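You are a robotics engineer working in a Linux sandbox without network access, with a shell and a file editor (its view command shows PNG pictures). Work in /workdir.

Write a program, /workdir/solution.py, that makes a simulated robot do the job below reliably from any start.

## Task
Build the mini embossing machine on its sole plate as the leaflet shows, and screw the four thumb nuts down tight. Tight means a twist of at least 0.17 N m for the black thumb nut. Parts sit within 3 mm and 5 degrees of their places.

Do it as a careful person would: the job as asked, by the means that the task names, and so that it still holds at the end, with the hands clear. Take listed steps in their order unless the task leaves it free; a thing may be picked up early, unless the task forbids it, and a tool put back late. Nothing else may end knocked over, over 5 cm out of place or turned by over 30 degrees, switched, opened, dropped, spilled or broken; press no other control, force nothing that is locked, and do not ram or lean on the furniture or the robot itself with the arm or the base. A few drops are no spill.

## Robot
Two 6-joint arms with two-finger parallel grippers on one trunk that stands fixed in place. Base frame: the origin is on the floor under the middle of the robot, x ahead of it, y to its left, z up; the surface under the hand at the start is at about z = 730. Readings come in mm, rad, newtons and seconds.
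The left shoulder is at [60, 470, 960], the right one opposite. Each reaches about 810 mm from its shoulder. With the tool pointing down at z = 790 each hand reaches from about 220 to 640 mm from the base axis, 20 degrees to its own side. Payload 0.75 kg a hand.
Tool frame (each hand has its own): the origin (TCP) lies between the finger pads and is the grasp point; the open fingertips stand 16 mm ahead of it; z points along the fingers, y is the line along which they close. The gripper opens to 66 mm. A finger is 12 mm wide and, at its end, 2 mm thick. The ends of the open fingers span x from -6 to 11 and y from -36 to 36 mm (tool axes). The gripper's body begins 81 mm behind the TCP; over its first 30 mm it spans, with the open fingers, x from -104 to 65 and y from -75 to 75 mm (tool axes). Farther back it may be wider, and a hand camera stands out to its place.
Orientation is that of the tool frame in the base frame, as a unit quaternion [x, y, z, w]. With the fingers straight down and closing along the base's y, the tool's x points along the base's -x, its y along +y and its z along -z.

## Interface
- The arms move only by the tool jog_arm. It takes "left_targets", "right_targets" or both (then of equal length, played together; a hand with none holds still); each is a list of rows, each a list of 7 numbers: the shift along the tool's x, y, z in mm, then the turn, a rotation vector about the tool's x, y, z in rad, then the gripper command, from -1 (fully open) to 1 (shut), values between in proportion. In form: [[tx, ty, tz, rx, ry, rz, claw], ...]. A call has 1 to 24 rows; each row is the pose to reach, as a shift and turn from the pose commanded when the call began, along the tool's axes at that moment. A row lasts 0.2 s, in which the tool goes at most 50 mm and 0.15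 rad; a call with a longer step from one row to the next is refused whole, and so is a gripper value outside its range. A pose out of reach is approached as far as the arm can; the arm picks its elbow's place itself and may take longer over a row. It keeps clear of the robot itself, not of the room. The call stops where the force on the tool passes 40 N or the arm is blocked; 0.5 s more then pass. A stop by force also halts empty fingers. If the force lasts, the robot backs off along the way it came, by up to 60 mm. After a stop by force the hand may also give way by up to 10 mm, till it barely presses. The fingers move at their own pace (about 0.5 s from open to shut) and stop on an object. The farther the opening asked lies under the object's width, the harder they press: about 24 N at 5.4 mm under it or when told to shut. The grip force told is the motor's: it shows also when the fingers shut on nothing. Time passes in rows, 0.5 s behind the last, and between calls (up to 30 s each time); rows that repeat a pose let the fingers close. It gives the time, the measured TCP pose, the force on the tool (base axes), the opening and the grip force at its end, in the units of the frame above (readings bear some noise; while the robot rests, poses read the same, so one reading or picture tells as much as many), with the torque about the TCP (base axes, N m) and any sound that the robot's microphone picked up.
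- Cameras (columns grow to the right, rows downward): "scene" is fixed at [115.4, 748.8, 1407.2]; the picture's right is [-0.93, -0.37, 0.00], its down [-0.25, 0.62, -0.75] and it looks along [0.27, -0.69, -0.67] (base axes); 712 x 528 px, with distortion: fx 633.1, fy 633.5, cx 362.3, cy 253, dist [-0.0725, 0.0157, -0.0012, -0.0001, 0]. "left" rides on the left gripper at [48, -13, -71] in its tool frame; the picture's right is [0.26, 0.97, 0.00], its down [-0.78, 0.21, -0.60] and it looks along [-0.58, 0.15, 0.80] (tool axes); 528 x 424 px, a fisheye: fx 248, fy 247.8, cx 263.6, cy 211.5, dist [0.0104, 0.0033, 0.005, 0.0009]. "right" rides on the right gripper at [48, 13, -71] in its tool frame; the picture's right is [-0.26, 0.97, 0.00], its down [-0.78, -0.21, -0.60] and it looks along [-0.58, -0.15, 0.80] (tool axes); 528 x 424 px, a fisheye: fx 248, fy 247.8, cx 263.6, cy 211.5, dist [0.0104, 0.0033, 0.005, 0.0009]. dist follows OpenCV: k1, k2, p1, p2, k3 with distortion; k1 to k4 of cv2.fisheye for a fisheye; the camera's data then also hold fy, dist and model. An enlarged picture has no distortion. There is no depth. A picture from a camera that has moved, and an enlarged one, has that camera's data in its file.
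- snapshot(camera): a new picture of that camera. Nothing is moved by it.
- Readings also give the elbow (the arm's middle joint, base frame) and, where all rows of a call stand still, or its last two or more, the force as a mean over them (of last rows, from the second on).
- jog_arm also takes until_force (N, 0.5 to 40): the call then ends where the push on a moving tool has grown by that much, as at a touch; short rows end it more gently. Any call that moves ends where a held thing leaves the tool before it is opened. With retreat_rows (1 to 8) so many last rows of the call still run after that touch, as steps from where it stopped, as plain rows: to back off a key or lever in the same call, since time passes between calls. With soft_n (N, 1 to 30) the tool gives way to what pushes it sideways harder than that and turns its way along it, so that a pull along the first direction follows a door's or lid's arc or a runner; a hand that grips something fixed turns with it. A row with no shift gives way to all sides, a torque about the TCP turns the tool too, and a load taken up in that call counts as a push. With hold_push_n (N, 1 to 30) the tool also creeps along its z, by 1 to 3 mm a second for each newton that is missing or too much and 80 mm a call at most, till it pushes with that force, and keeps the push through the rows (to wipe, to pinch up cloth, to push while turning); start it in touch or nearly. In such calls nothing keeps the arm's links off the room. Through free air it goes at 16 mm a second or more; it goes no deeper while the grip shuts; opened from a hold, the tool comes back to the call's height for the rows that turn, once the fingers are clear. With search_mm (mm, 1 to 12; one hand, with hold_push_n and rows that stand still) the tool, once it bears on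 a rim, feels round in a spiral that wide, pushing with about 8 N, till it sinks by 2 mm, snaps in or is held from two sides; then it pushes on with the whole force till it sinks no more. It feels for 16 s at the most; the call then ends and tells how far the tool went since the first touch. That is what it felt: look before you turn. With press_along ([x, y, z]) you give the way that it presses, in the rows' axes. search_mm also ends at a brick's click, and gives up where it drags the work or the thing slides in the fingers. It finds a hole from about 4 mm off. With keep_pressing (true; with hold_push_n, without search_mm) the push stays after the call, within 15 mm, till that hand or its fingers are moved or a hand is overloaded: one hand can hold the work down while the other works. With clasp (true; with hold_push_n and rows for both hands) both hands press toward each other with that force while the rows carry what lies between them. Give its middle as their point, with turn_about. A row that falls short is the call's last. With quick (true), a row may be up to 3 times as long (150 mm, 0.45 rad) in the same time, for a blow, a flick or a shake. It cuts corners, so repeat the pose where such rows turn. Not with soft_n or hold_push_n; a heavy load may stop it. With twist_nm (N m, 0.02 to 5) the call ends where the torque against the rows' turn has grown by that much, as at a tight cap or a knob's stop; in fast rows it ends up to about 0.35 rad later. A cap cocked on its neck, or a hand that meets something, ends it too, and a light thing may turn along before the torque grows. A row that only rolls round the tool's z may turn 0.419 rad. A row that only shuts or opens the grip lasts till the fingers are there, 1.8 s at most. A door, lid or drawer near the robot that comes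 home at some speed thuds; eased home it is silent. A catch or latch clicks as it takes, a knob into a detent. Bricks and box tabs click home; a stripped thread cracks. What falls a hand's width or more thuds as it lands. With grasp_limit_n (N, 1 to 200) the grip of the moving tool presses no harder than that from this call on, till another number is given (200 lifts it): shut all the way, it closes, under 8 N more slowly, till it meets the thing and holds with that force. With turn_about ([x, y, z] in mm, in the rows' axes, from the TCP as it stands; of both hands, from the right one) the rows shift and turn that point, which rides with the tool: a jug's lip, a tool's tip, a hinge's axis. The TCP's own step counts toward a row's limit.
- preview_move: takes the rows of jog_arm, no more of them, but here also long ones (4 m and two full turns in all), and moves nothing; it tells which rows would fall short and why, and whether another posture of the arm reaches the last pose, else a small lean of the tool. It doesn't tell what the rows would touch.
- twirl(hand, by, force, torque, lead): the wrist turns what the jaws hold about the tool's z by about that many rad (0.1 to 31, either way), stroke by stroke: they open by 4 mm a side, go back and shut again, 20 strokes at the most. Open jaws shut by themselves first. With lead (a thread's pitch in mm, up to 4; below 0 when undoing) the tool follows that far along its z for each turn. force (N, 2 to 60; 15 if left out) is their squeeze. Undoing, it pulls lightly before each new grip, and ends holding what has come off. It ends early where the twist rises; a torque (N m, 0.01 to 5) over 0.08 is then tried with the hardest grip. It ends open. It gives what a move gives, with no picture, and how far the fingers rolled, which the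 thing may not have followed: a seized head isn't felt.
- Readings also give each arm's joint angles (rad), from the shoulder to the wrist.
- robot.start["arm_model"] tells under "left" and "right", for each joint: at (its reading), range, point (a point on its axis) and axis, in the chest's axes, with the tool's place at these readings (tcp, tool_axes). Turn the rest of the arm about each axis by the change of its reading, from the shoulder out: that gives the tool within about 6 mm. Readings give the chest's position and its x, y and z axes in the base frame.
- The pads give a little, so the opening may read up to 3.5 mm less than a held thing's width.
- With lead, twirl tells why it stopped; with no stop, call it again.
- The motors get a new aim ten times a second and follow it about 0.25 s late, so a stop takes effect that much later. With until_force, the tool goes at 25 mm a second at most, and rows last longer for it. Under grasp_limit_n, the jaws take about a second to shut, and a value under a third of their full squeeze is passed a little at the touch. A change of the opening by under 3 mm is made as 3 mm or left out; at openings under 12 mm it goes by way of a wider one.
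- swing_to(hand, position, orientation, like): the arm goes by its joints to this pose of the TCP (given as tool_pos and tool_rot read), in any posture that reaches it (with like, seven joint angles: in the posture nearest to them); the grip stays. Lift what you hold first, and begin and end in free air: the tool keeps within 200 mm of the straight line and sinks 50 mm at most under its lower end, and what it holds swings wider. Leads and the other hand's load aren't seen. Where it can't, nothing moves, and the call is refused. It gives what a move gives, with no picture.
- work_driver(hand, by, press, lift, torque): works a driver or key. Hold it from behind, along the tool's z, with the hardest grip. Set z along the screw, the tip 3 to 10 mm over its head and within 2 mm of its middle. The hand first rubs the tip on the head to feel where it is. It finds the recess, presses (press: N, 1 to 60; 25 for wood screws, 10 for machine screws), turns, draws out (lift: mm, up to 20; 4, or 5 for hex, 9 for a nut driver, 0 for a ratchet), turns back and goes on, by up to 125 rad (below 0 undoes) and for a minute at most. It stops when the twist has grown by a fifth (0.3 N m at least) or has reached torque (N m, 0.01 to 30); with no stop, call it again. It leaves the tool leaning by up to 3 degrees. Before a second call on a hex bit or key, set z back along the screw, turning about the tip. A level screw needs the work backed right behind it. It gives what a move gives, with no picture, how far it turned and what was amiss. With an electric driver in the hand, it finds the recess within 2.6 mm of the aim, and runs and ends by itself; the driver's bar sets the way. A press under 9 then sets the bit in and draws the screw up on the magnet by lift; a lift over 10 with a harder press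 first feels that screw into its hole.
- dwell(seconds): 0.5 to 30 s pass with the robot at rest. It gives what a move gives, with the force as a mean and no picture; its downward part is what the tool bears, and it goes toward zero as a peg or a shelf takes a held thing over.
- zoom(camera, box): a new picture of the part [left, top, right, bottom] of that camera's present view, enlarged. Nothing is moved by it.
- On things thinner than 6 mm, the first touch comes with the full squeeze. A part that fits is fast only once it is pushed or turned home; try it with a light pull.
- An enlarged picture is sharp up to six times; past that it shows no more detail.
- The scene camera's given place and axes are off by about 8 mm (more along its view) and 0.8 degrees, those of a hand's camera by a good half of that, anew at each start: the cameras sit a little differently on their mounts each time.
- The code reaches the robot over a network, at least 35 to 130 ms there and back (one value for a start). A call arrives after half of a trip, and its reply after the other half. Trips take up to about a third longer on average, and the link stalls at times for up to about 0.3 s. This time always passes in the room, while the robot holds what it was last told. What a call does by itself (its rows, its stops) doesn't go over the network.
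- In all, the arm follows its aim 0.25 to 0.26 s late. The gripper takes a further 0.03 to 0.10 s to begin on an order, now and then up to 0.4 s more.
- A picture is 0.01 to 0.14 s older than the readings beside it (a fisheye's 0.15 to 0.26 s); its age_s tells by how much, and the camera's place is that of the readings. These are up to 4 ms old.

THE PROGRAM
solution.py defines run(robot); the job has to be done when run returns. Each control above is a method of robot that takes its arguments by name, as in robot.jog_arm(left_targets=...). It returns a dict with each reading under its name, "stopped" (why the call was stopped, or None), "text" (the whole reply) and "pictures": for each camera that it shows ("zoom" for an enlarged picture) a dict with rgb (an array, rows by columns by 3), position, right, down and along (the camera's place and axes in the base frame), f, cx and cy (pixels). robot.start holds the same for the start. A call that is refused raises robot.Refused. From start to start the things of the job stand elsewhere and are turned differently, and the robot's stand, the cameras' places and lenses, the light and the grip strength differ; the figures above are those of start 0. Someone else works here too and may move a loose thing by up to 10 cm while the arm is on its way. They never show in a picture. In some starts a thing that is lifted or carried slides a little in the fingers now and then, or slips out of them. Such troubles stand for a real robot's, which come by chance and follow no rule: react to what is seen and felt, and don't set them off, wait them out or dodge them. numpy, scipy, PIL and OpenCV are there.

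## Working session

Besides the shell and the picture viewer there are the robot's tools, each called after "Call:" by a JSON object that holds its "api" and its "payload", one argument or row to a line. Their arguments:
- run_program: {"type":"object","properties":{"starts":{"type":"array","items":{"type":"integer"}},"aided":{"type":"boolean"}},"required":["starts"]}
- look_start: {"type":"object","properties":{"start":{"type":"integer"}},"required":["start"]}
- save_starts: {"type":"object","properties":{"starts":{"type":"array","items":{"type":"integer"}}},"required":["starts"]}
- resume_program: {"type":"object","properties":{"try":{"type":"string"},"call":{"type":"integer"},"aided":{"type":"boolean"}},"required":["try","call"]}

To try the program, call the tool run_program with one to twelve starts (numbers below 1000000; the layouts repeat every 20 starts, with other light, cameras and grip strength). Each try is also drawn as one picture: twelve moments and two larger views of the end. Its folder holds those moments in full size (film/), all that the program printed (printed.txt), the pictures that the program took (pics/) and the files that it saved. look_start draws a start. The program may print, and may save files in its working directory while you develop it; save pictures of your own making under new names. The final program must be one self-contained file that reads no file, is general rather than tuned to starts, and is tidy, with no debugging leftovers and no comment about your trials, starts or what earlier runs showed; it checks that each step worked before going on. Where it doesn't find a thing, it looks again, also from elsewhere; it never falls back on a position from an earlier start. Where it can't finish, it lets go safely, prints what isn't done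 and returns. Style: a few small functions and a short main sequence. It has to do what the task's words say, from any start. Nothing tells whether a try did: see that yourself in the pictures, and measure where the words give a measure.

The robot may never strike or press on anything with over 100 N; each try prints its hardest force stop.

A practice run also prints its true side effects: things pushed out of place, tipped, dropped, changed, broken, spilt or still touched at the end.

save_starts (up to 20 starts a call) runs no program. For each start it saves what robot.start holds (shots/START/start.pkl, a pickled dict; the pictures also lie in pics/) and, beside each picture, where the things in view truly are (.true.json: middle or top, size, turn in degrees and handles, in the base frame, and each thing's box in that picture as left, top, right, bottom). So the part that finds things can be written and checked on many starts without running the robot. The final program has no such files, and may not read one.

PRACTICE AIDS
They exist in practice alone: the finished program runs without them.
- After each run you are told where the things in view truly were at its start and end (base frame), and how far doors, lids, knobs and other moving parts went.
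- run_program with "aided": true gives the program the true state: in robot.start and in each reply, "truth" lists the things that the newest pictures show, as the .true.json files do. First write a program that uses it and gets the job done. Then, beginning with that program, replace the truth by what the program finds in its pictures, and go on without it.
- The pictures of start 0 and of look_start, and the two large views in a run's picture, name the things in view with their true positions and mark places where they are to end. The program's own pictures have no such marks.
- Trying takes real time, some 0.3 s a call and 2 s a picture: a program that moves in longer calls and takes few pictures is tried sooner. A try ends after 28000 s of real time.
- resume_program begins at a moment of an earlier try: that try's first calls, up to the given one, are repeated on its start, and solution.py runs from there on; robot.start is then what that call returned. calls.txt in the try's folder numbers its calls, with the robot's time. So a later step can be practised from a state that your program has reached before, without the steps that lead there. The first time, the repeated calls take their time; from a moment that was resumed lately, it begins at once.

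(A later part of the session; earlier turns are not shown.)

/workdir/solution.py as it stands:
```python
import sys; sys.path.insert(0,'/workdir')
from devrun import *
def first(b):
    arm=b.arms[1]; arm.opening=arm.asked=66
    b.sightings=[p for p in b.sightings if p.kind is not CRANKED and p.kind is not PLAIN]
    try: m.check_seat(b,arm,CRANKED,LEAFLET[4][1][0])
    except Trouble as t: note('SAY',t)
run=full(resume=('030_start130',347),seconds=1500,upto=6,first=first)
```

```bash
cd /workdir && cp sol_dev.py solution.py && cat solution.py && export OPENBLAS_NUM_THREADS=1 && python3 t78.py 033; wc -l src/*.py; cat dev.py; cat devrun.py
```

```text
import sys; sys.path.insert(0,'/workdir')
from devrun import *
run=full(seconds=9000)
felt 2 z pct [-3.7 -3.3 -1.4  0.4  0.9] lat [2.1 2.9 3.1]
felt open 2 z pct [0.2 0.2 0.3 0.4 0.4] lat [0.4 0.7 0.7]
lower 1 z pct [6.3 6.3 6.3 6.3 6.3] lat [0.2 0.2 0.2]
lower open 1 z pct [0.4 0.4 0.4 0.4 0.4] lat [2. 2. 2.]
   78 src/a_geometry.py
  176 src/b_shapes.py
  146 src/c_pictures.py
  287 src/d_arm.py
   56 src/e_finding.py
  181 src/f_fitting.py
  148 src/g_bench.py
  234 src/h_planning.py
  374 src/i_moves.py
   14 src/j_main.py
 1694 total
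import numpy as np,pickle
np.set_printoptions(precision=2,suppress=True,linewidth=200)
import glob
def source(): return ''.join(open(f).read() for f in sorted(glob.glob('/workdir/src/*.py')))
def load():
    import types,sys
    open('/workdir/machine.py','w').write(source()); sys.modules.pop('machine',None)
    import machine; return machine
class Fake:
    def __init__(s,n): s.start=pickle.load(open(f'/workdir/shots/{n}/start.pkl','rb'))


import json,cv2,os,time,signal,traceback
class Proxy:
    """counts calls, so that logged pictures can be matched with pics/NNN_*.png"""
    def __init__(s,robot): s.r=robot; s.start=robot.start; s.Refused=robot.Refused; s.n=0; s.t=0; s.last=robot.start
    def __getattr__(s,name):
        def f(**kw):
            s.n+=1; out=getattr(s.r,name)(**kw); s.t=out.get('time_s',s.t); s.last=out; return out
        return f
PICS=[]; TAG=['']; CTRL=[]
def hook(m,robot,seconds):
    def stop(*a): raise SystemExit('watchdog')
    signal.signal(signal.SIGALRM,stop); signal.alarm(seconds)
    P=Proxy(robot)
    for name in ('snapshot','zoom'):
        def wrap(f,name=name):
            def g(arm,*a,**k):
                p=f(arm,*a,**k); p.n=P.n; p.file=f'{P.n:03d}_{"zoom" if name=="zoom" else arm.side}'
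                PICS.append(dict(file=p.file,side=arm.side,tag=TAG[0],camera=p.camera,opening=arm.width,tool=arm.tool,joints=arm.joints,ref=__import__('weakref').ref(p))); return p
            return g
        setattr(m.Arm,name,wrap(getattr(m.Arm,name)))
    look=m.Arm.look
    def look2(arm):
        p=look(arm); PICS[-1].update(camera=p.camera,tool=arm.tool); return p
    m.Arm.look=look2
    return P
def save(**extra): pickle.dump(dict(pics=[{k:v for k,v in p.items() if k!='ref'} for p in PICS],ctrl=CTRL,**extra),open('log.pkl','wb'))
def log(run):
    L=pickle.load(open(f'/workdir/runs/{run}/log.pkl','rb'))
    files=sorted([f[:-5] for f in glob.glob(f'/workdir/runs/{run}/pics/*.json') if '/000_' not in f and '.true' not in f],key=lambda f:int(f.split('/')[-1].split('_')[0]))
    assert len(files)>=len(L['pics']),(len(files),len(L['pics']))
    for e,f in zip(L['pics'],files[len(files)-len(L['pics']):]): e['path']=f; e['run']=run
    return L
def picture(m,e):
    f=e['path']; d=json.load(open(f+'.json')); d['rgb']=cv2.imread(f+'.png')[:,:,::-1].copy()
    p=m.Picture(d,e['camera']); p.entry=e; p.blockers=[(sh,e['tool']@m.pose(sg*e['opening']/2*m.Y)) for sg,sh in m.FINGERS.items()]; return p
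def checkpoint(robot,name,state):
    import copyreg
    class P(pickle.Pickler):
        def persistent_id(s,o): return 'robot' if isinstance(o,Proxy) else None
    with open(f'state_{robot.n}.pkl','wb') as f: P(f).dump(state)
    print(f'[checkpoint {name}: call {robot.n}, t={robot.t:.0f}]')
def restore(robot,run,call):
    class U(pickle.Unpickler):
        def persistent_load(s,i): return robot
    robot.n=call
    return U(open(f'/workdir/runs/{run}/state_{call}.pkl','rb')).load()
def things(n):
    from explib import true_plate
    out=[]
    for f in glob.glob(f'/workdir/shots/{n%20}/pics/*.true.json'):
        for t in json.load(open(f))['things']:
            if not any(o['name']==t['name'] and o['centre']==t['centre'] for o in out): out.append(t)
    for t in out: t['at']=np.array(t['centre'])-true_plate(n)
    return out
def draw(m,p,items,k=1,im=None,col=(0,0,255)):
    if im is None: im=cv2.resize(p.rgb[:,:,::-1],None,fx=k,fy=k,interpolation=cv2.INTER_CUBIC)
    for sh,T in items:
        i=sh.edges(m.apply(np.linalg.inv(T),p.camera[:3,3]))
        a,b=[(p.project(m.apply(T,sh.middles[i]+sg*sh.steps[i]*.3))+.5)*k-.5 for sg in(-1,1)]
        for u,v in zip(a,b):
            if np.abs(u).max()<5000 and np.abs(v).max()<5000: cv2.line(im,tuple((u*16).astype(int)),tuple((v*16).astype(int)),col,1,cv2.LINE_AA,4)
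    return im
if __name__=='__main__': load()
"""helpers for dev solutions"""
import sys,os,time,traceback
import dev,machine as m,numpy as np
from machine import *
from explib import start_no
NAME={'teal bearing block':TEAL,'cream bearing block':CREAM,'orange bearing block':ORANGE,'plain steel roller':PLAIN,'roller with crank':CRANKED,'cream feed bed':BED,'teal machine hood':HOOD,'black thumb nut':NUT}
def guarded(f,seconds=1500):
    def run(robot):
        robot=dev.hook(m,robot,seconds); t0=time.time(); dev.LOGF=open('log.txt','w',buffering=1); dev.ROBOT=robot
        try: f(robot)
        except BaseException as e:
            dev.LOGF.write(traceback.format_exc()); print('EXC',repr(e)[:150])
        finally:
            dev.save(); print('real',round(time.time()-t0),'cpu',round(time.process_time()))
    return run
def compare(b,n):
    out=[]; tr=[t for t in dev.things(n) if t['name'] in NAME]
    for p in b.loose:
        c=[t for t in tr if NAME[t['name']] is p.kind]; tilt=np.degrees(np.arccos(p.place[2,2].clip(-1,1)))
        if not c: continue
        t=min(c,key=lambda t:norm(t['at']-p.middle)); d=norm(t['at']-p.middle)
        if d>4 or p.share<.68 or min(abs(tilt-t['tilt']),abs(180-tilt-t['tilt']) if p.kind in(CREAM,) else 99)>7 and p.kind is not PLAIN: out.append(f'{p.kind.name[:6]} {p.share:.2f} d{d:.0f} tilt {tilt:.0f}/{t["tilt"]}')
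    return len(b.loose),out

def note(*a):
    dev.LOGF.write(f'[{dev.ROBOT.n} t={dev.ROBOT.t:.0f}] '+' '.join(str(x) for x in a)+'\n')
def v6(T): v=vector(T); return np.r_[v[:3],np.degrees(v[3:])].round(1)
def lean(T): return round(float(np.degrees(np.arccos(-T[2,2].clip(-1,1)))))
def instrument():
    import builtins
    def wrap(o,name,after=None,before=None):
        f=getattr(o,name)
        def g(*a,**k):
            if before: before(*a,**k)
            r=f(*a,**k)
            if after: after(r,*a,**k)
            return r
        setattr(o,name,g)
    def jog(r,arm,rows,**k):
        dev.ROBOT.grip=dev.ROBOT.last[arm.side+'_grasp_force']; dev.ROBOT.maxgrip=dev.ROBOT.grip if dev.ROBOT.grip>10 else dev.ROBOT.__dict__.get('maxgrip',0); t=dev.ROBOT.last.get('text',''); snd=[l for l in t.split('\n') if any(w in l.lower() for w in('sound','heard','thud','crack','click','short'))]
        note('   jog',arm.side[0],len(rows),'tip',apply(arm.tool,PAD).round(1),'lean',lean(arm.tool),'w',arm.width,'F',arm.force,'M',arm.moment,arm.stopped or '',*snd)
    wrap(m.Arm,'jog',jog)
    def fol(r,arm,path,pace=40,**k): dev.CTRL.append((dev.ROBOT.n,arm.side,bool(r),pace,arm.opening,*arm.before,path[-1].copy(),arm.joints.copy(),arm.play.copy(),len(path)))
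    wrap(m.Arm,'follow',fol,lambda arm,*a,**k:setattr(arm,'before',(arm.joints.copy(),arm.play.copy())))
    def fit(r,p,shape,start,*a,**k):
        for e in dev.PICS[-3:]:
            if e['ref']() is p and r.evidence>e.get('evidence',-1e9): e.update(evidence=r.evidence,share=r.share,place=r.place,kind=[k for k in KINDS if k.shape is shape][:1])
    wrap(m,'fit',fit)
    wrap(m,'plan_pick',lambda r,b,part,seats: note('PICK',part.kind.name,part.middle.round(),f'share {part.share:.2f} tilt',lean(-part.place),r and (r[0].side,'lean',lean(r[1].tool),'w',float(r[3]),'open',float(r[1].opening),'cost',round(float(b.dev[0]),1),'seat' if b.dev[1].seat is not None else 'stop','skew',round(float(tilt(part.kind,r[1].place,part.place))))),lambda *a:dev.TAG.__setitem__(0,'confirm'))
    wrap(m,'plan_put',lambda r,*a: note('PUT',r and (r.place[:3,3].round(),'lean',lean(r.tool),'seat' if r.seat is not None else 'stop')))
    wrap(m,'confirm',lambda r,b,arm,part: note(' confirm',v6(inv(part.place)@r.place),f"share {dev.PICS[-1]['share']:.2f}"))
    wrap(m.Carry,'measure',lambda r,c,g: note(' held',v6(inv(g[0])@c.held),f"share {dev.PICS[-1].get('share',0):.2f}"),lambda *a:dev.TAG.__setitem__(0,'held'))
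    wrap(m,'inspect',lambda r,b,arm,kind,place: note(' inspect',v6(inv(place)@r.place),f'share {r.share:.2f}'),lambda *a:dev.TAG.__setitem__(0,'inspect'))
    wrap(m,'lower',lambda r,arm,tool: note(' lower',r,(arm.tool[:3,3]-tool[:3,3]).round(1)))
    wrap(m.Carry,'insert',lambda r,c,hold: note(' insert',r,v6(inv(hold.place)@c.arm.tool@c.held)))
    wrap(m.Arm,'feel_down',lambda r,arm: note(' FELT',[l for l in dev.ROBOT.last['text'].split('\n') if 'first touch' in l]))
    wrap(m.Carry,'start_thread',lambda r,c,hold: note(' THREAD',r,(c.arm.tool@c.held)[:3,3].round(1)))
    wrap(m,'screw_down',lambda r,*a: note(' screwed',r[1:],'grip',dev.ROBOT.maxgrip))
    wrap(m,'plan_stroke',lambda r,*a: note('STROKE',r[0].side,5*len(r[1])-5,'lean',lean(r[1][0])))
    wrap(m.Bench,'scan',None,lambda b,spot,*a,**k:(dev.TAG.__setitem__(0,'scan'),note('scan',np.round(spot),*[x.name for x in (a[0] if a else [])])))
    def mark(b,*a):
        pr=builtins.print; builtins.print=note
        try: dev.checkpoint(dev.ROBOT,'',b); dev.save()
        finally: builtins.print=pr
    wrap(m,'move_part',None,mark)
    wrap(m.Bench,'survey',lambda r,b: note('SURVEY',*compare(b,start_no())))
    def say(*a):
        note('SAY',*a)
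        if not a[0].startswith('Trying'): print(*a)
    m.print=say
def probe(bench,seat):
    arm,stroke=m.plan_stroke(bench,seat); k0=max(len(stroke)//2-6,0)
    hold=Hold(stroke[k0],STROKE_OPENING,None,None); above,near=way_in(arm,hold,bench.obstacles())
    bench.use(arm).travel(above); arm.look(); arm.opening=STROKE_OPENING
    arm.follow(arm.solve(np.vstack([line(arm.tool,near),line(near,hold.tool)])),pace=10); arm.settle(hold.tool,within=1.2); arm.grip(0)
    from explib import true_plate
    out=[]
    for k in range(k0,min(k0+13,len(stroke))):
        arm.follow(arm.solve(stroke[k:k+1])); mz=arm.moment[2]
        arm.snapshot(); t=[t for t in dev.ROBOT.last.get('truth',[]) if 'nut' in t['name'] and norm(np.array(t['centre'][:2])-true_plate()[:2]-seat[:2,3])<8]
        out.append(f"{mz:.2f}/{t[0]['yaw'] if t else 0:.0f}")
    note('PROBE',seat[:2,3],'lean',lean(arm.tool),'grip',dev.ROBOT.grip,*out)
    withdraw(bench,arm,STROKE_OPENING,Part(NUT,seat))
def full(resume=None,seconds=4500,upto=None,probing=False,screw=True,first=None):
    def f(robot):
        instrument()
        if probing:
            tg=m.tighten
            def tighten(b,seat): tg(b,seat); probe(b,seat)
            m.tighten=tighten
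        if not screw: m.tighten=lambda *a:None
        if upto: m.LEAFLET=m.LEAFLET[:upto]
        if resume:
            b=dev.restore(robot,*(resume[start_no()] if isinstance(resume,dict) else resume))
            for a in b.arms: a.update(robot.start) if a.side+'_tool_pos' in robot.start else None
            b.survey=lambda:None; cls=m.Bench; m.Bench=lambda r:(setattr(m,"Bench",cls),b)[1]; b.__class__=cls
            del b.survey; cls.survey=lambda s:None
            if first: first(b)
        m.run(robot); note('END'); print('sim',round(robot.t))
    return guarded(f,seconds)
```

```bash
cd /workdir && cat src/a_geometry.py src/b_shapes.py src/c_pictures.py
```

```text
"""Builds the mini embossing machine with two soft arms and their hand cameras.

Lengths are in mm. The world frame has its origin on the mat, under the middle of the sole plate,
and its axes along the mat's grid. Each arm calibrates itself against that grid. Parts are found
by fitting their edges to pictures, and every move of a part is planned from a set of grasps.
"""
import collections
import contextlib
import functools
import itertools
import types

import cv2
import numpy as np
from numpy.linalg import inv, norm
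from scipy.optimize import least_squares
from scipy.spatial import ConvexHull, KDTree
from scipy.spatial.transform import Rotation

X, Y, Z = np.eye(3)


class Trouble(Exception):
    """A step did not work."""


# ---------------------------------------------------------------- geometry

def pose(shift=(0, 0, 0), turn=(0, 0, 0)):
    """4 x 4 poses from shifts and rotation vectors; both may be stacks."""
    shift, turn = np.broadcast_arrays(np.asarray(shift, float), np.asarray(turn, float))
    out = np.zeros(shift.shape[:-1] + (4, 4))
    out[..., :3, :3] = Rotation.from_rotvec(turn.reshape(-1, 3).copy()).as_matrix().reshape(turn.shape + (3,))
    out[..., :3, 3], out[..., 3, 3] = shift, 1
    return out


def spin(axis, degrees):
    return pose(turn=np.radians(degrees)[..., None] * axis)


def vector(poses):
    """Shift and rotation vector of poses, as six numbers each."""
    turn = Rotation.from_matrix(poses[..., :3, :3].reshape(-1, 3, 3)).as_rotvec()
    return np.concatenate([poses[..., :3, 3], turn.reshape(poses.shape[:-2] + (3,))], -1)


def apply(poses, points):
    return points @ poses[..., :3, :3].swapaxes(-1, -2) + (poses[..., None, :3, 3] if poses.ndim > 2 else poses[:3, 3])


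def combos(*stacks):
    """All products of one pose from each stack."""
    out = np.eye(4)[None]
    for stack in stacks:
        out = (out[:, None] @ np.reshape(stack, (-1, 4, 4))).reshape(-1, 4, 4)
    return out


def unit(v):
    return v / (norm(v, axis=-1, keepdims=True) + 1e-12)


def lattice(*axes):
    return np.array(list(itertools.product(*axes)), float)


def gap(a, b):
    """Distance (mm) and angle (degrees) between poses."""
    step = vector(inv(a) @ b)
    return norm(step[..., :3], axis=-1), np.degrees(norm(step[..., 3:], axis=-1))


def line(start, end):
    """Closely spaced poses on the straight way between two poses."""
    step = vector(inv(start) @ end)
    steps = np.linspace(0, step, int(max(norm(step[:3]) / 2, norm(step[3:]) / .01)) + 2)[1:]
    return start @ pose(steps[:, :3], steps[:, 3:])


# ---------------------------------------------------------------- the parts

def ring(radius, count=24):
    angles = (np.arange(count) + .5) * 2 * np.pi / count
    return radius * np.c_[np.cos(angles), np.sin(angles)]


def rounded(length, width, radius):
    corners = ring(radius, 16)
    return corners + np.sign(corners) * [length / 2 - radius, width / 2 - radius]


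def prism(outline, low, high, axis=2):
    return np.vstack([np.insert(np.asarray(outline, float), axis, end, axis=1) for end in (low, high)])


def circle(radius, centre, normal):
    points = np.insert(ring(radius, 16), 2, 0, axis=1) + centre
    return np.vstack([points, points[:1]]), normal


class Shape:
    """Convex solids, with outlines and thin dark ticks on their faces, cut into short edges that a picture can show."""

    def __init__(self, solids, marks=(), ticks=()):
        self.corners, self.planes, pieces, skin = np.vstack(solids), [], [], []
        for points in solids:
            hull = ConvexHull(points)
            normals = hull.equations[:, :3]
            self.planes.append(np.unique(hull.equations.round(3), axis=0))
            for face, corners in enumerate(hull.simplices):
                a, b, c = points[corners]
                shares = lattice(*(np.linspace(0, 1, int(norm(end - a) / 2.5) + 2) for end in (b, c)))
                skin.append(a + shares[shares.sum(1) < 1.001] @ [b - a, c - a])
                for k, other in enumerate(hull.neighbors[face]):
                    if other > face and normals[face] @ normals[other] < .9995:
                        pieces += self.cut(*points[np.delete(corners, k)], normals[face], normals[other])
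        for points, normal in marks:
                pieces += self.cut(a, b, normal, normal)
        self.thin = np.arange(len(pieces) + len(ticks)) >= len(pieces)
        pieces += [(middle, 4 * Y, Z, Z) for middle in ticks]
        self.middle = (self.corners.min(0) + self.corners.max(0)) / 2
        self.middles, self.steps, self.side_a, self.side_b = np.array(pieces).transpose(1, 0, 2)
        fold = (self.side_a * self.side_b).sum(1)
        self.drawn = fold > .9999
        self.sharp = (fold < .8) | self.drawn
        skin = np.vstack([self.corners, self.middles, *skin])
        self.skin = skin[np.unique(np.round(skin / 4), axis=0, return_index=True)[1]]

    @staticmethod
    def cut(a, b, side_a, side_b):
        count = int(norm(b - a) / 4) + 1
        return [(a + (b - a) * (k + .5) / count, (b - a) / count, side_a, side_b) for k in range(count)]

    def hides(self, eye, points, grow=-.3):
        """Which points the shape, grown by so much, hides from the eye."""
        hidden = np.zeros(len(points), bool)
        for planes in self.planes:
            slope = (points - eye) @ planes[:, :3].T + 1e-9
            share = (grow - planes[:, 3] - planes[:, :3] @ eye) / slope
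            hidden |= np.where(slope < 0, share, 0).max(1) < np.where(slope > 0, share, 1).min(1).clip(max=1)
        return hidden

    def edges(self, eye):
        """Indices of the edge pieces that show from the eye."""
        sight = self.middles - eye
        a, b = (self.side_a * sight).sum(1) < 0, (self.side_b * sight).sum(1) < 0
        index = np.nonzero((a != b) | (self.sharp & a))[0]
        return index[~self.hides(eye, self.middles[index])]


TIP = np.array([2, 0, 16])
GRID = 25
BOARD = np.array([[-185, -370], [135, 370]])
TABLE = -17
ROD_TOP = 110
RODS = lattice((-28, 28), (-46, 46), (0,))
BRACKETS = [lattice(sx * np.array(xs), sy * np.array(ys), (0, 7)) for sx in (-1, 1) for sy in (-1, 1)
            for xs, ys in (((73.5, 80.5), (36.5, 63.5)), ((53.5, 80.5), (56.5, 63.5)))]
PLATE = Shape([prism(rounded(146, 112, 6), 0, 10), *BRACKETS, *(prism(ring(3, 12), 10, ROD_TOP) + rod for rod in RODS),
               *(prism(ring(3, 12), 10, 17) + pin for pin in lattice((-48, 48), (-18, 18), (0,)))])


def ground(points):
    """The height of the mat or the table under points."""
    return np.where(((points[..., :2] > BOARD[0]) & (points[..., :2] < BOARD[1])).all(-1), 0., TABLE)


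def on_plate(point):
    return (abs(point[:2]) < (73, 56)).all()


def pinches(axis, width, spots, depth=5, toll=0):
    """Grasps that close along an axis of the part, at these spots, from all round: tool poses, widths and tolls."""
    facing = spin(Z, -90) if axis[0] else spin(X, 90) if axis[2] else np.eye(4)
    tools = combos(pose(spots), facing, spin(Y, np.arange(0, 360, 7.5)), spin(Z, np.array([0, 180])), pose(depth * Z - TIP))
    return tools, np.full(len(tools), width), np.full(len(tools), toll)


class Kind:
    """A kind of part: its shape and colour, the turns that leave it the same, the ways it can lie, and its grasps.
    On its way down into the machine it first meets something at the rim's height. It may be let go at the lifts
    over its seat. It may lie in a holder of that height. Twins are poses that look much alike, and a round part has an axis."""

    def __reduce__(self): return [k for k, v in globals().items() if v is self and k.isupper()][0]  # DEV

    def __init__(self, name, count, shape, colour, same, lying, grasps, rim=ROD_TOP, lifts=(0, 3, 6), holder=0, twins=(), axis=0 * Z):
        self.name, self.count, self.shape, self.colour, self.same = name, count, shape, colour, same
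        self.tips, self.rim, self.lifts, self.twins, self.axis = colour not in ('steel', 'black'), rim, lifts, twins, axis
        turns = np.array([spin(axis, degrees) for axis, degrees in lying])
        self.rests = pose(-apply(turns, shape.corners)[..., 2].min(1)[:, None] * Z
                          - apply(turns, shape.middle[None])[:, 0] * [1, 1, 0]) @ turns
        self.holder, self.found_in = holder, np.vstack([[pose(holder * Z)], self.rests]) if holder else self.rests
        self.grasps, self.widths, self.tolls = map(np.concatenate, zip(*grasps))

    def level(self, places):
        """How high poses of the part are, whichever way up it is where both look the same."""
        return (places[..., None, :, :] @ self.same)[..., 2, 3].min(-1)

    def in_holder(self, place):
        return self.holder > 0 and abs(place[2, 3] - self.holder) < 3


def block(name, height, grooves):
    marks = [circle(4, (x, 0, z), Z if z else -Z) for x in (-28, 28) for z in (0, height)]
    for z in grooves:
        up, angles = (Z if z else -Z), np.linspace(0, np.pi, 7)[:, None]
        arc = 4.5 * (np.cos(angles) * X - np.sin(angles) * up) + z * Z
        marks += [(arc + 7 * side, side) for side in (Y, -Y)] + [(end + 7 * np.array([Y, -Y]), up) for end in arc[[0, -1]]]
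    along, flips = (-26, -13, 0, 13, 26), [np.eye(4), pose(height * Z, np.pi * X)]
    return Kind(f'{name} bearing block', 2, Shape([prism(rounded(76.2, 14.2, 4), 0, height)], marks), name,
                combos(HALF_TURN, flips[:len(grooves)]),
                [(X, 0), (X, 90), (Y, 90), (X, 180)][:5 - len(grooves)],
                [pinches(Y, 14, lattice(along, (0,), sorted({6, height / 2, height - 6, height - 11}))),
                 pinches(Y, 14, lattice((-32, 0, 32), (0,), (3, height - 3)), 3, toll=1),
                 pinches(Z, height, lattice((-16, 16, -32, 32), (0,), (height / 2,)), 3),
                 pinches(Z, height, lattice((-16, 16, -33, 33), (-4, 4), (height / 2,)), 2, toll=1)],
                lifts=(0, 6, 12, 20, 30, 42, 56, 70), twins=flips)


HALF_TURN = spin(Z, np.array([0, 180]))
ROLLER = np.vstack([prism(ring(11), -37, 37, 1), prism(ring(10), -38, 38, 1)]), prism(ring(4.1, 12), -53.8, 53.8, 1)
CRANK = (prism(np.vstack([ring(7.6, 16), ring(7.6, 16) - [0, 36.5]]), -62.3, -56.5, 1),
         prism(ring(6.5, 12) - [0, 36.5], -86, -62.3, 1))
PLAIN_GRASPS, CRANK_GRASPS = (pinches(X, 22, np.outer(along, Y), 7) for along in ((-12, 0, 12), (-16, -8, 0)))
NUDGES = combos(pose(np.outer((-2, 0, 2), Y)), spin(Z, np.array([-2, 0, 2])))
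TEAL, CREAM, ORANGE = block('teal', 20, [20]), block('cream', 42, [0, 42]), block('orange', 24, [0])
PLAIN = Kind('plain roller', 1, Shape(ROLLER), 'steel', combos(HALF_TURN, spin(Y, np.arange(0, 360, 10))), [(X, 0)],
             [PLAIN_GRASPS], rim=41, holder=21.8, twins=NUDGES, axis=Y)
CRANKED = Kind('roller with crank', 1, Shape(ROLLER + CRANK), 'steel', np.eye(4)[None], [(Y, 83), (Y, -83)],
               [(spin(Y, roll) @ CRANK_GRASPS[0], *CRANK_GRASPS[1:]) for roll in range(-90, 90, 10)],
               rim=83, holder=50, twins=NUDGES)
BED_SHAPE = Shape([prism([(-28, 0), (20, 0), (28, 23), (28, 27.2), (25.2, 30), (-28, 30)], -29, 29, 1)],
                  [(lattice((-25.5, 22.5), (-26, 26), (30,))[[0, 1, 3, 2, 0]], Z)],
                  [*lattice(np.arange(-23.1, 21, 4.8), (-24, 24), (30,)), *lattice((-3.9, 20.1), (-20, 20), (30,))])
BED = Kind('feed bed', 2, BED_SHAPE, 'cream', np.eye(4)[None], [(X, 0), (X, 180), (X, 90), (X, -90), (Y, -90)],
           [pinches(Y, 58, lattice((-15, 0, 15), (0,), (9, 16, 23))), pinches(X, 56, lattice((0,), (-14, 0, 14), (26,)), 2),
            pinches(Z, 30, lattice((-15, 0, 12), (-15, 0, 15), (15,)))],
           rim=17, lifts=(0, 3, 6, 8, 10), twins=combos(spin(Z, np.arange(0, 360, 90)), pose(np.outer((-1, 2), X))))
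HOOD_SHAPE = Shape([prism(lattice((-38, 38), (-53, 53)), 0, 6), prism(rounded(12, 38, 4), 6, 24)],
                   [circle(3.9, rod + 6 * Z, Z) for rod in RODS])
HOOD = Kind('hood', 1, HOOD_SHAPE, 'teal', HALF_TURN, [(X, 0)], [pinches(X, 12, lattice((0,), (-9, 0, 9), (15, 18)))], holder=8.2)
NUT_SHAPE = Shape([prism(ring(6.6, 16), 0, 9),
                   np.vstack([prism(ring(11.7, 16), 10.5, 20.3), prism(ring(11.4, 16), 21, 21), prism(ring(6.6, 16), 8, 8)])],
                  [circle(3.3, (0, 0, 21), Z), circle(3.3, (0, 0, 0), -Z)])
NUT = Kind('thumb nut', 4, NUT_SHAPE, 'black', spin(Z, np.arange(0, 360, 15)), [(X, 0), (X, 180), (X, 90), (X, 62)],
           [pinches(Y, 23, [[0, 0, 15.5]]), pinches(Y, 23, [[0, 0, 15.5]], 2, toll=.5),
            pinches(Y, 13, [[0, 0, 3.5]], 2, toll=.5), pinches(Z, 21, [[0, 0, 10.5]], toll=4)],
           lifts=(7,), axis=Z)
KINDS = HOOD, TEAL, ORANGE, NUT, CRANKED, PLAIN, BED, CREAM
LEAFLET = ((TEAL, pose([(0, 46, 10), (0, -46, 10)])), (PLAIN, pose([(0, 0, 30)])), (BED, combos(HALF_TURN, pose((41, 0, 10)))),
           (CREAM, pose([(0, 46, 30), (0, -46, 30)])), (CRANKED, pose([(0, 0, 72)])), (ORANGE, pose([(0, 46, 72), (0, -46, 72)])),
           (HOOD, pose([(0, 0, 96)])), (NUT, pose(RODS[2:] + 102 * Z)), (NUT, pose(RODS[:2] + 102 * Z)))


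# ---------------------------------------------------------------- pictures

class Picture:
    """A hand camera's picture, with the camera's pose in the world."""

    def __init__(self, data, camera):
        self.rgb, self.camera, self.blockers = np.asarray(data['rgb']), camera, []
        self.focal = np.array([data['f'], data.get('fy', data['f'])])
        self.centre = np.array([data['cx'], data['cy']])
        self.fisheye = np.r_[1, data['dist']][::-1] if data.get('model') == 'fisheye' else None

    def project(self, points):
        local = apply(inv(self.camera), points)
        if self.fisheye is None:
            return local[..., :2] / np.maximum(local[..., 2:], 1e-3) * self.focal + self.centre
        angle = np.arctan2(norm(local[..., :2], axis=-1, keepdims=True), local[..., 2:])
        return unit(local[..., :2]) * angle * np.polyval(self.fisheye, angle ** 2) * self.focal + self.centre

    def rays(self, pixels):
        """Directions in the camera's frame."""
        flat = (pixels - self.centre) / self.focal
        angle = radius = norm(flat, axis=-1, keepdims=True)
        if self.fisheye is None:
            angle = np.arctan(radius)
        else:
            for _ in range(5):
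                angle = radius / np.polyval(self.fisheye, angle ** 2)
        return np.concatenate([unit(flat) * np.sin(angle), np.cos(angle)], -1)

    def on_level(self, pixels, height):
        """The world points at that height which the pixels show."""
        rays, eye = self.rays(pixels) @ self.camera[:3, :3].T, self.camera[:3, 3]
        return eye + rays * (height - eye[2]) / np.minimum(rays[..., 2:], -1e-3)

    def tones(self):
        """The picture without its thin bright lines."""
        return blur(cv2.morphologyEx(blur(np.sqrt(self.rgb + np.float32(8)), .6), cv2.MORPH_OPEN, np.ones((5, 5))), .6)

    def grey(self):
        """The colour of the mat, from the greyish pixels where it should be."""
        pixels = lattice(*(np.arange(4, size, 8) for size in self.rgb.shape[1::-1]))
        colours = self.rgb[tuple(pixels.astype(int).T[::-1])].astype(float)
        mat = (ground(self.on_level(pixels, 0)) == 0) & (np.ptp(colours, axis=1) < .25 * colours.max(1)) & (colours.max(1) > 75)
        return np.median(colours[mat], axis=0) if mat.sum() > 50 else np.full(3, np.median(colours))

    def shows(self, points):
        """Which points lie in the picture and aren't hidden by the fingers or other known things."""
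        pixels = self.project(points)
        good = ((pixels >= 4) & (pixels < np.array(self.rgb.shape[1::-1]) - 5)).all(-1)
        for shape, place in self.blockers:
            back = inv(place)
            good[good] = ~shape.hides(apply(back, self.camera[:3, 3]), apply(back, points[good]), grow=.7)
        return good


def blur(image, sigma):
    return cv2.GaussianBlur(image, (0, 0), sigma)


def slope(image, dx, dy):
    return cv2.Sobel(image, cv2.CV_32F, dx, dy, ksize=3, scale=(dx + dy) / 8)


def grid_lines(picture):
    """Points on thin bright lines over grey, and the lines' directions there."""
    rgb = picture.rgb.astype(np.float32)
    grey = blur(np.log(rgb.mean(2) + 25), 1.1)
    gx, gy, xx, yy, xy = (slope(grey, *order) for order in ((1, 0), (0, 1), (2, 0), (0, 2), (1, 1)))
    weight = np.clip(np.hypot((xx - yy) / 2, xy) - (xx + yy) / 2, 0, .02) ** 2 / (np.hypot(yy - xx, 2 * xy) + 1e-9)
    angle = np.arctan2(blur(-2 * xy * weight, 2.5), blur((yy - xx) * weight, 2.5)) / 2
    nx, ny = np.cos(angle), np.sin(angle)
    curve = xx * nx * nx + 2 * xy * nx * ny + yy * ny * ny
    offset = -(gx * nx + gy * ny) / np.minimum(curve, -1e-6)
    colour, smooth = blur(rgb, 2), blur(grey, 2.5)
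    good = ((curve < -.003) & (abs(offset) * np.maximum(abs(nx), abs(ny)) < .5) & (colour.mean(2) > 45)
            & (colour[..., 0] < 1.2 * colour[..., 2]) & (colour[..., 0] > .7 * colour[..., 2])
            & (np.hypot(slope(smooth, 1, 0), slope(smooth, 0, 1)) < .015))
    _, labels, stats, _ = cv2.connectedComponentsWithStats(good.astype(np.uint8))
    good &= (stats[:, cv2.CC_STAT_AREA] >= 6)[labels]
    normals = np.c_[nx[good], ny[good]]
    return np.argwhere(good)[:, ::-1] + offset[good][:, None] * normals, normals[:, ::-1] * [1, -1]


def wrap(value, period=GRID):
    return (value + period / 2) % period - period / 2


def rough_camera(camera, rays, planes):
    """Turns the camera till the lines run along x or y, then shifts it till they fall on the grid."""
    turn, each = camera[:3, :3], np.arange(len(rays))
    for scale in (.15, .12, .1, .07, .05, .04, .03, .03):
        normals, sight = planes @ turn.T, rays @ turn.T
        errors = normals[:, :2] / np.sqrt(1 - sight[:, :2] ** 2)
        along = abs(errors).argmin(1)
        weight = 1 / (1 + (errors[each, along] / scale) ** 2) ** 2
        jacobian = np.cross(normals, np.eye(3)[along]) / np.sqrt(1 - sight[each, along, None] ** 2)
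        step = np.linalg.solve(jacobian.T * weight @ jacobian + 2 * np.eye(3), jacobian.T * weight @ errors[each, along])
        turn = pose(turn=-step)[:3, :3] @ turn
    heights, best = camera[2, 3] + np.arange(-35, 35, 1.), (-1, camera)
    for tilt in pose(turn=lattice((-.03, 0, .03), (-.03, 0, .03), (0,)))[:, :3, :3]:
        sight = rays @ (tilt @ turn).T
        waves = np.exp(-2j * np.pi / GRID * np.outer(heights, sight[each, 1 - along] / sight[:, 2]).astype(np.float32))
        sums = waves @ ((weight * sight[:, 2] ** 4)[:, None] * np.eye(2)[1 - along])
        k = abs(sums).sum(1).argmax()
        if abs(sums[k]).sum() > best[0]:
            found = pose([*camera[:2, 3] + wrap(-np.angle(sums[k]) * GRID / 2 / np.pi - camera[:2, 3]), heights[k]])
            found[:3, :3] = tilt @ turn
            best = abs(sums[k]).sum(), found
    return best[1]


def fit_grid(picture, rough):
    """Corrects the picture's camera pose by the mat's grid. Tells how many line points agree."""
    pixels, directions = grid_lines(picture)
    reach = 60 if rough else 3
    spots = picture.on_level(pixels, 0)
    keep = (norm(spots - picture.camera[:3, 3], axis=1) < 2.2 * picture.camera[2, 3]) & (
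        (spots[:, :2] > BOARD[0] + 10 - reach) & (spots[:, :2] < BOARD[1] - 10 + reach)).all(1)
    if keep.sum() < 60:
        return 0
    rays = picture.rays(pixels[keep])
    planes = unit(np.cross(rays, picture.rays(pixels[keep] + directions[keep])))
    camera = rough_camera(picture.camera, rays, planes) if rough else picture.camera
    skew = (planes @ camera[:3, :3].T)[:, :2]
    axis, straight = np.eye(3)[abs(skew).argmax(1)], abs(skew).min(1) < .2
    prior, moved = np.diag(1 / np.repeat((10, .1) if rough else (1, .004), 3) ** 2), np.zeros(6)
    for scale in (5, 4, 3, 2, 1.5, 1.2, .8, .5, .5, .5)[0 if rough else 2:]:
        sight = rays @ camera[:3, :3].T
        length = camera[2, 3] / -sight[:, 2:]
        across = axis - Z * (axis * sight).sum(1, keepdims=True) / sight[:, 2:]
        zoom = picture.focal[0] / (length * norm(across, axis=1, keepdims=True))
        errors = wrap(((camera[:3, 3] + sight * length) * axis).sum(1)) * zoom[:, 0]
        jacobian = np.c_[across, np.cross(sight * length, across)] * zoom
        weight = straight / (1 + (errors / scale) ** 2) ** 2
        step = -np.linalg.solve(jacobian.T * weight @ jacobian + prior, jacobian.T * weight @ errors + prior @ moved)
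        moved += step
        camera = pose(camera[:3, 3] + step[:3], step[3:]) @ pose(-camera[:3, 3]) @ camera
    agree = int((weight > .25).sum())
    if agree < max(60, .45 * straight.sum()):
        return 0
    picture.camera = camera
    return agree
```

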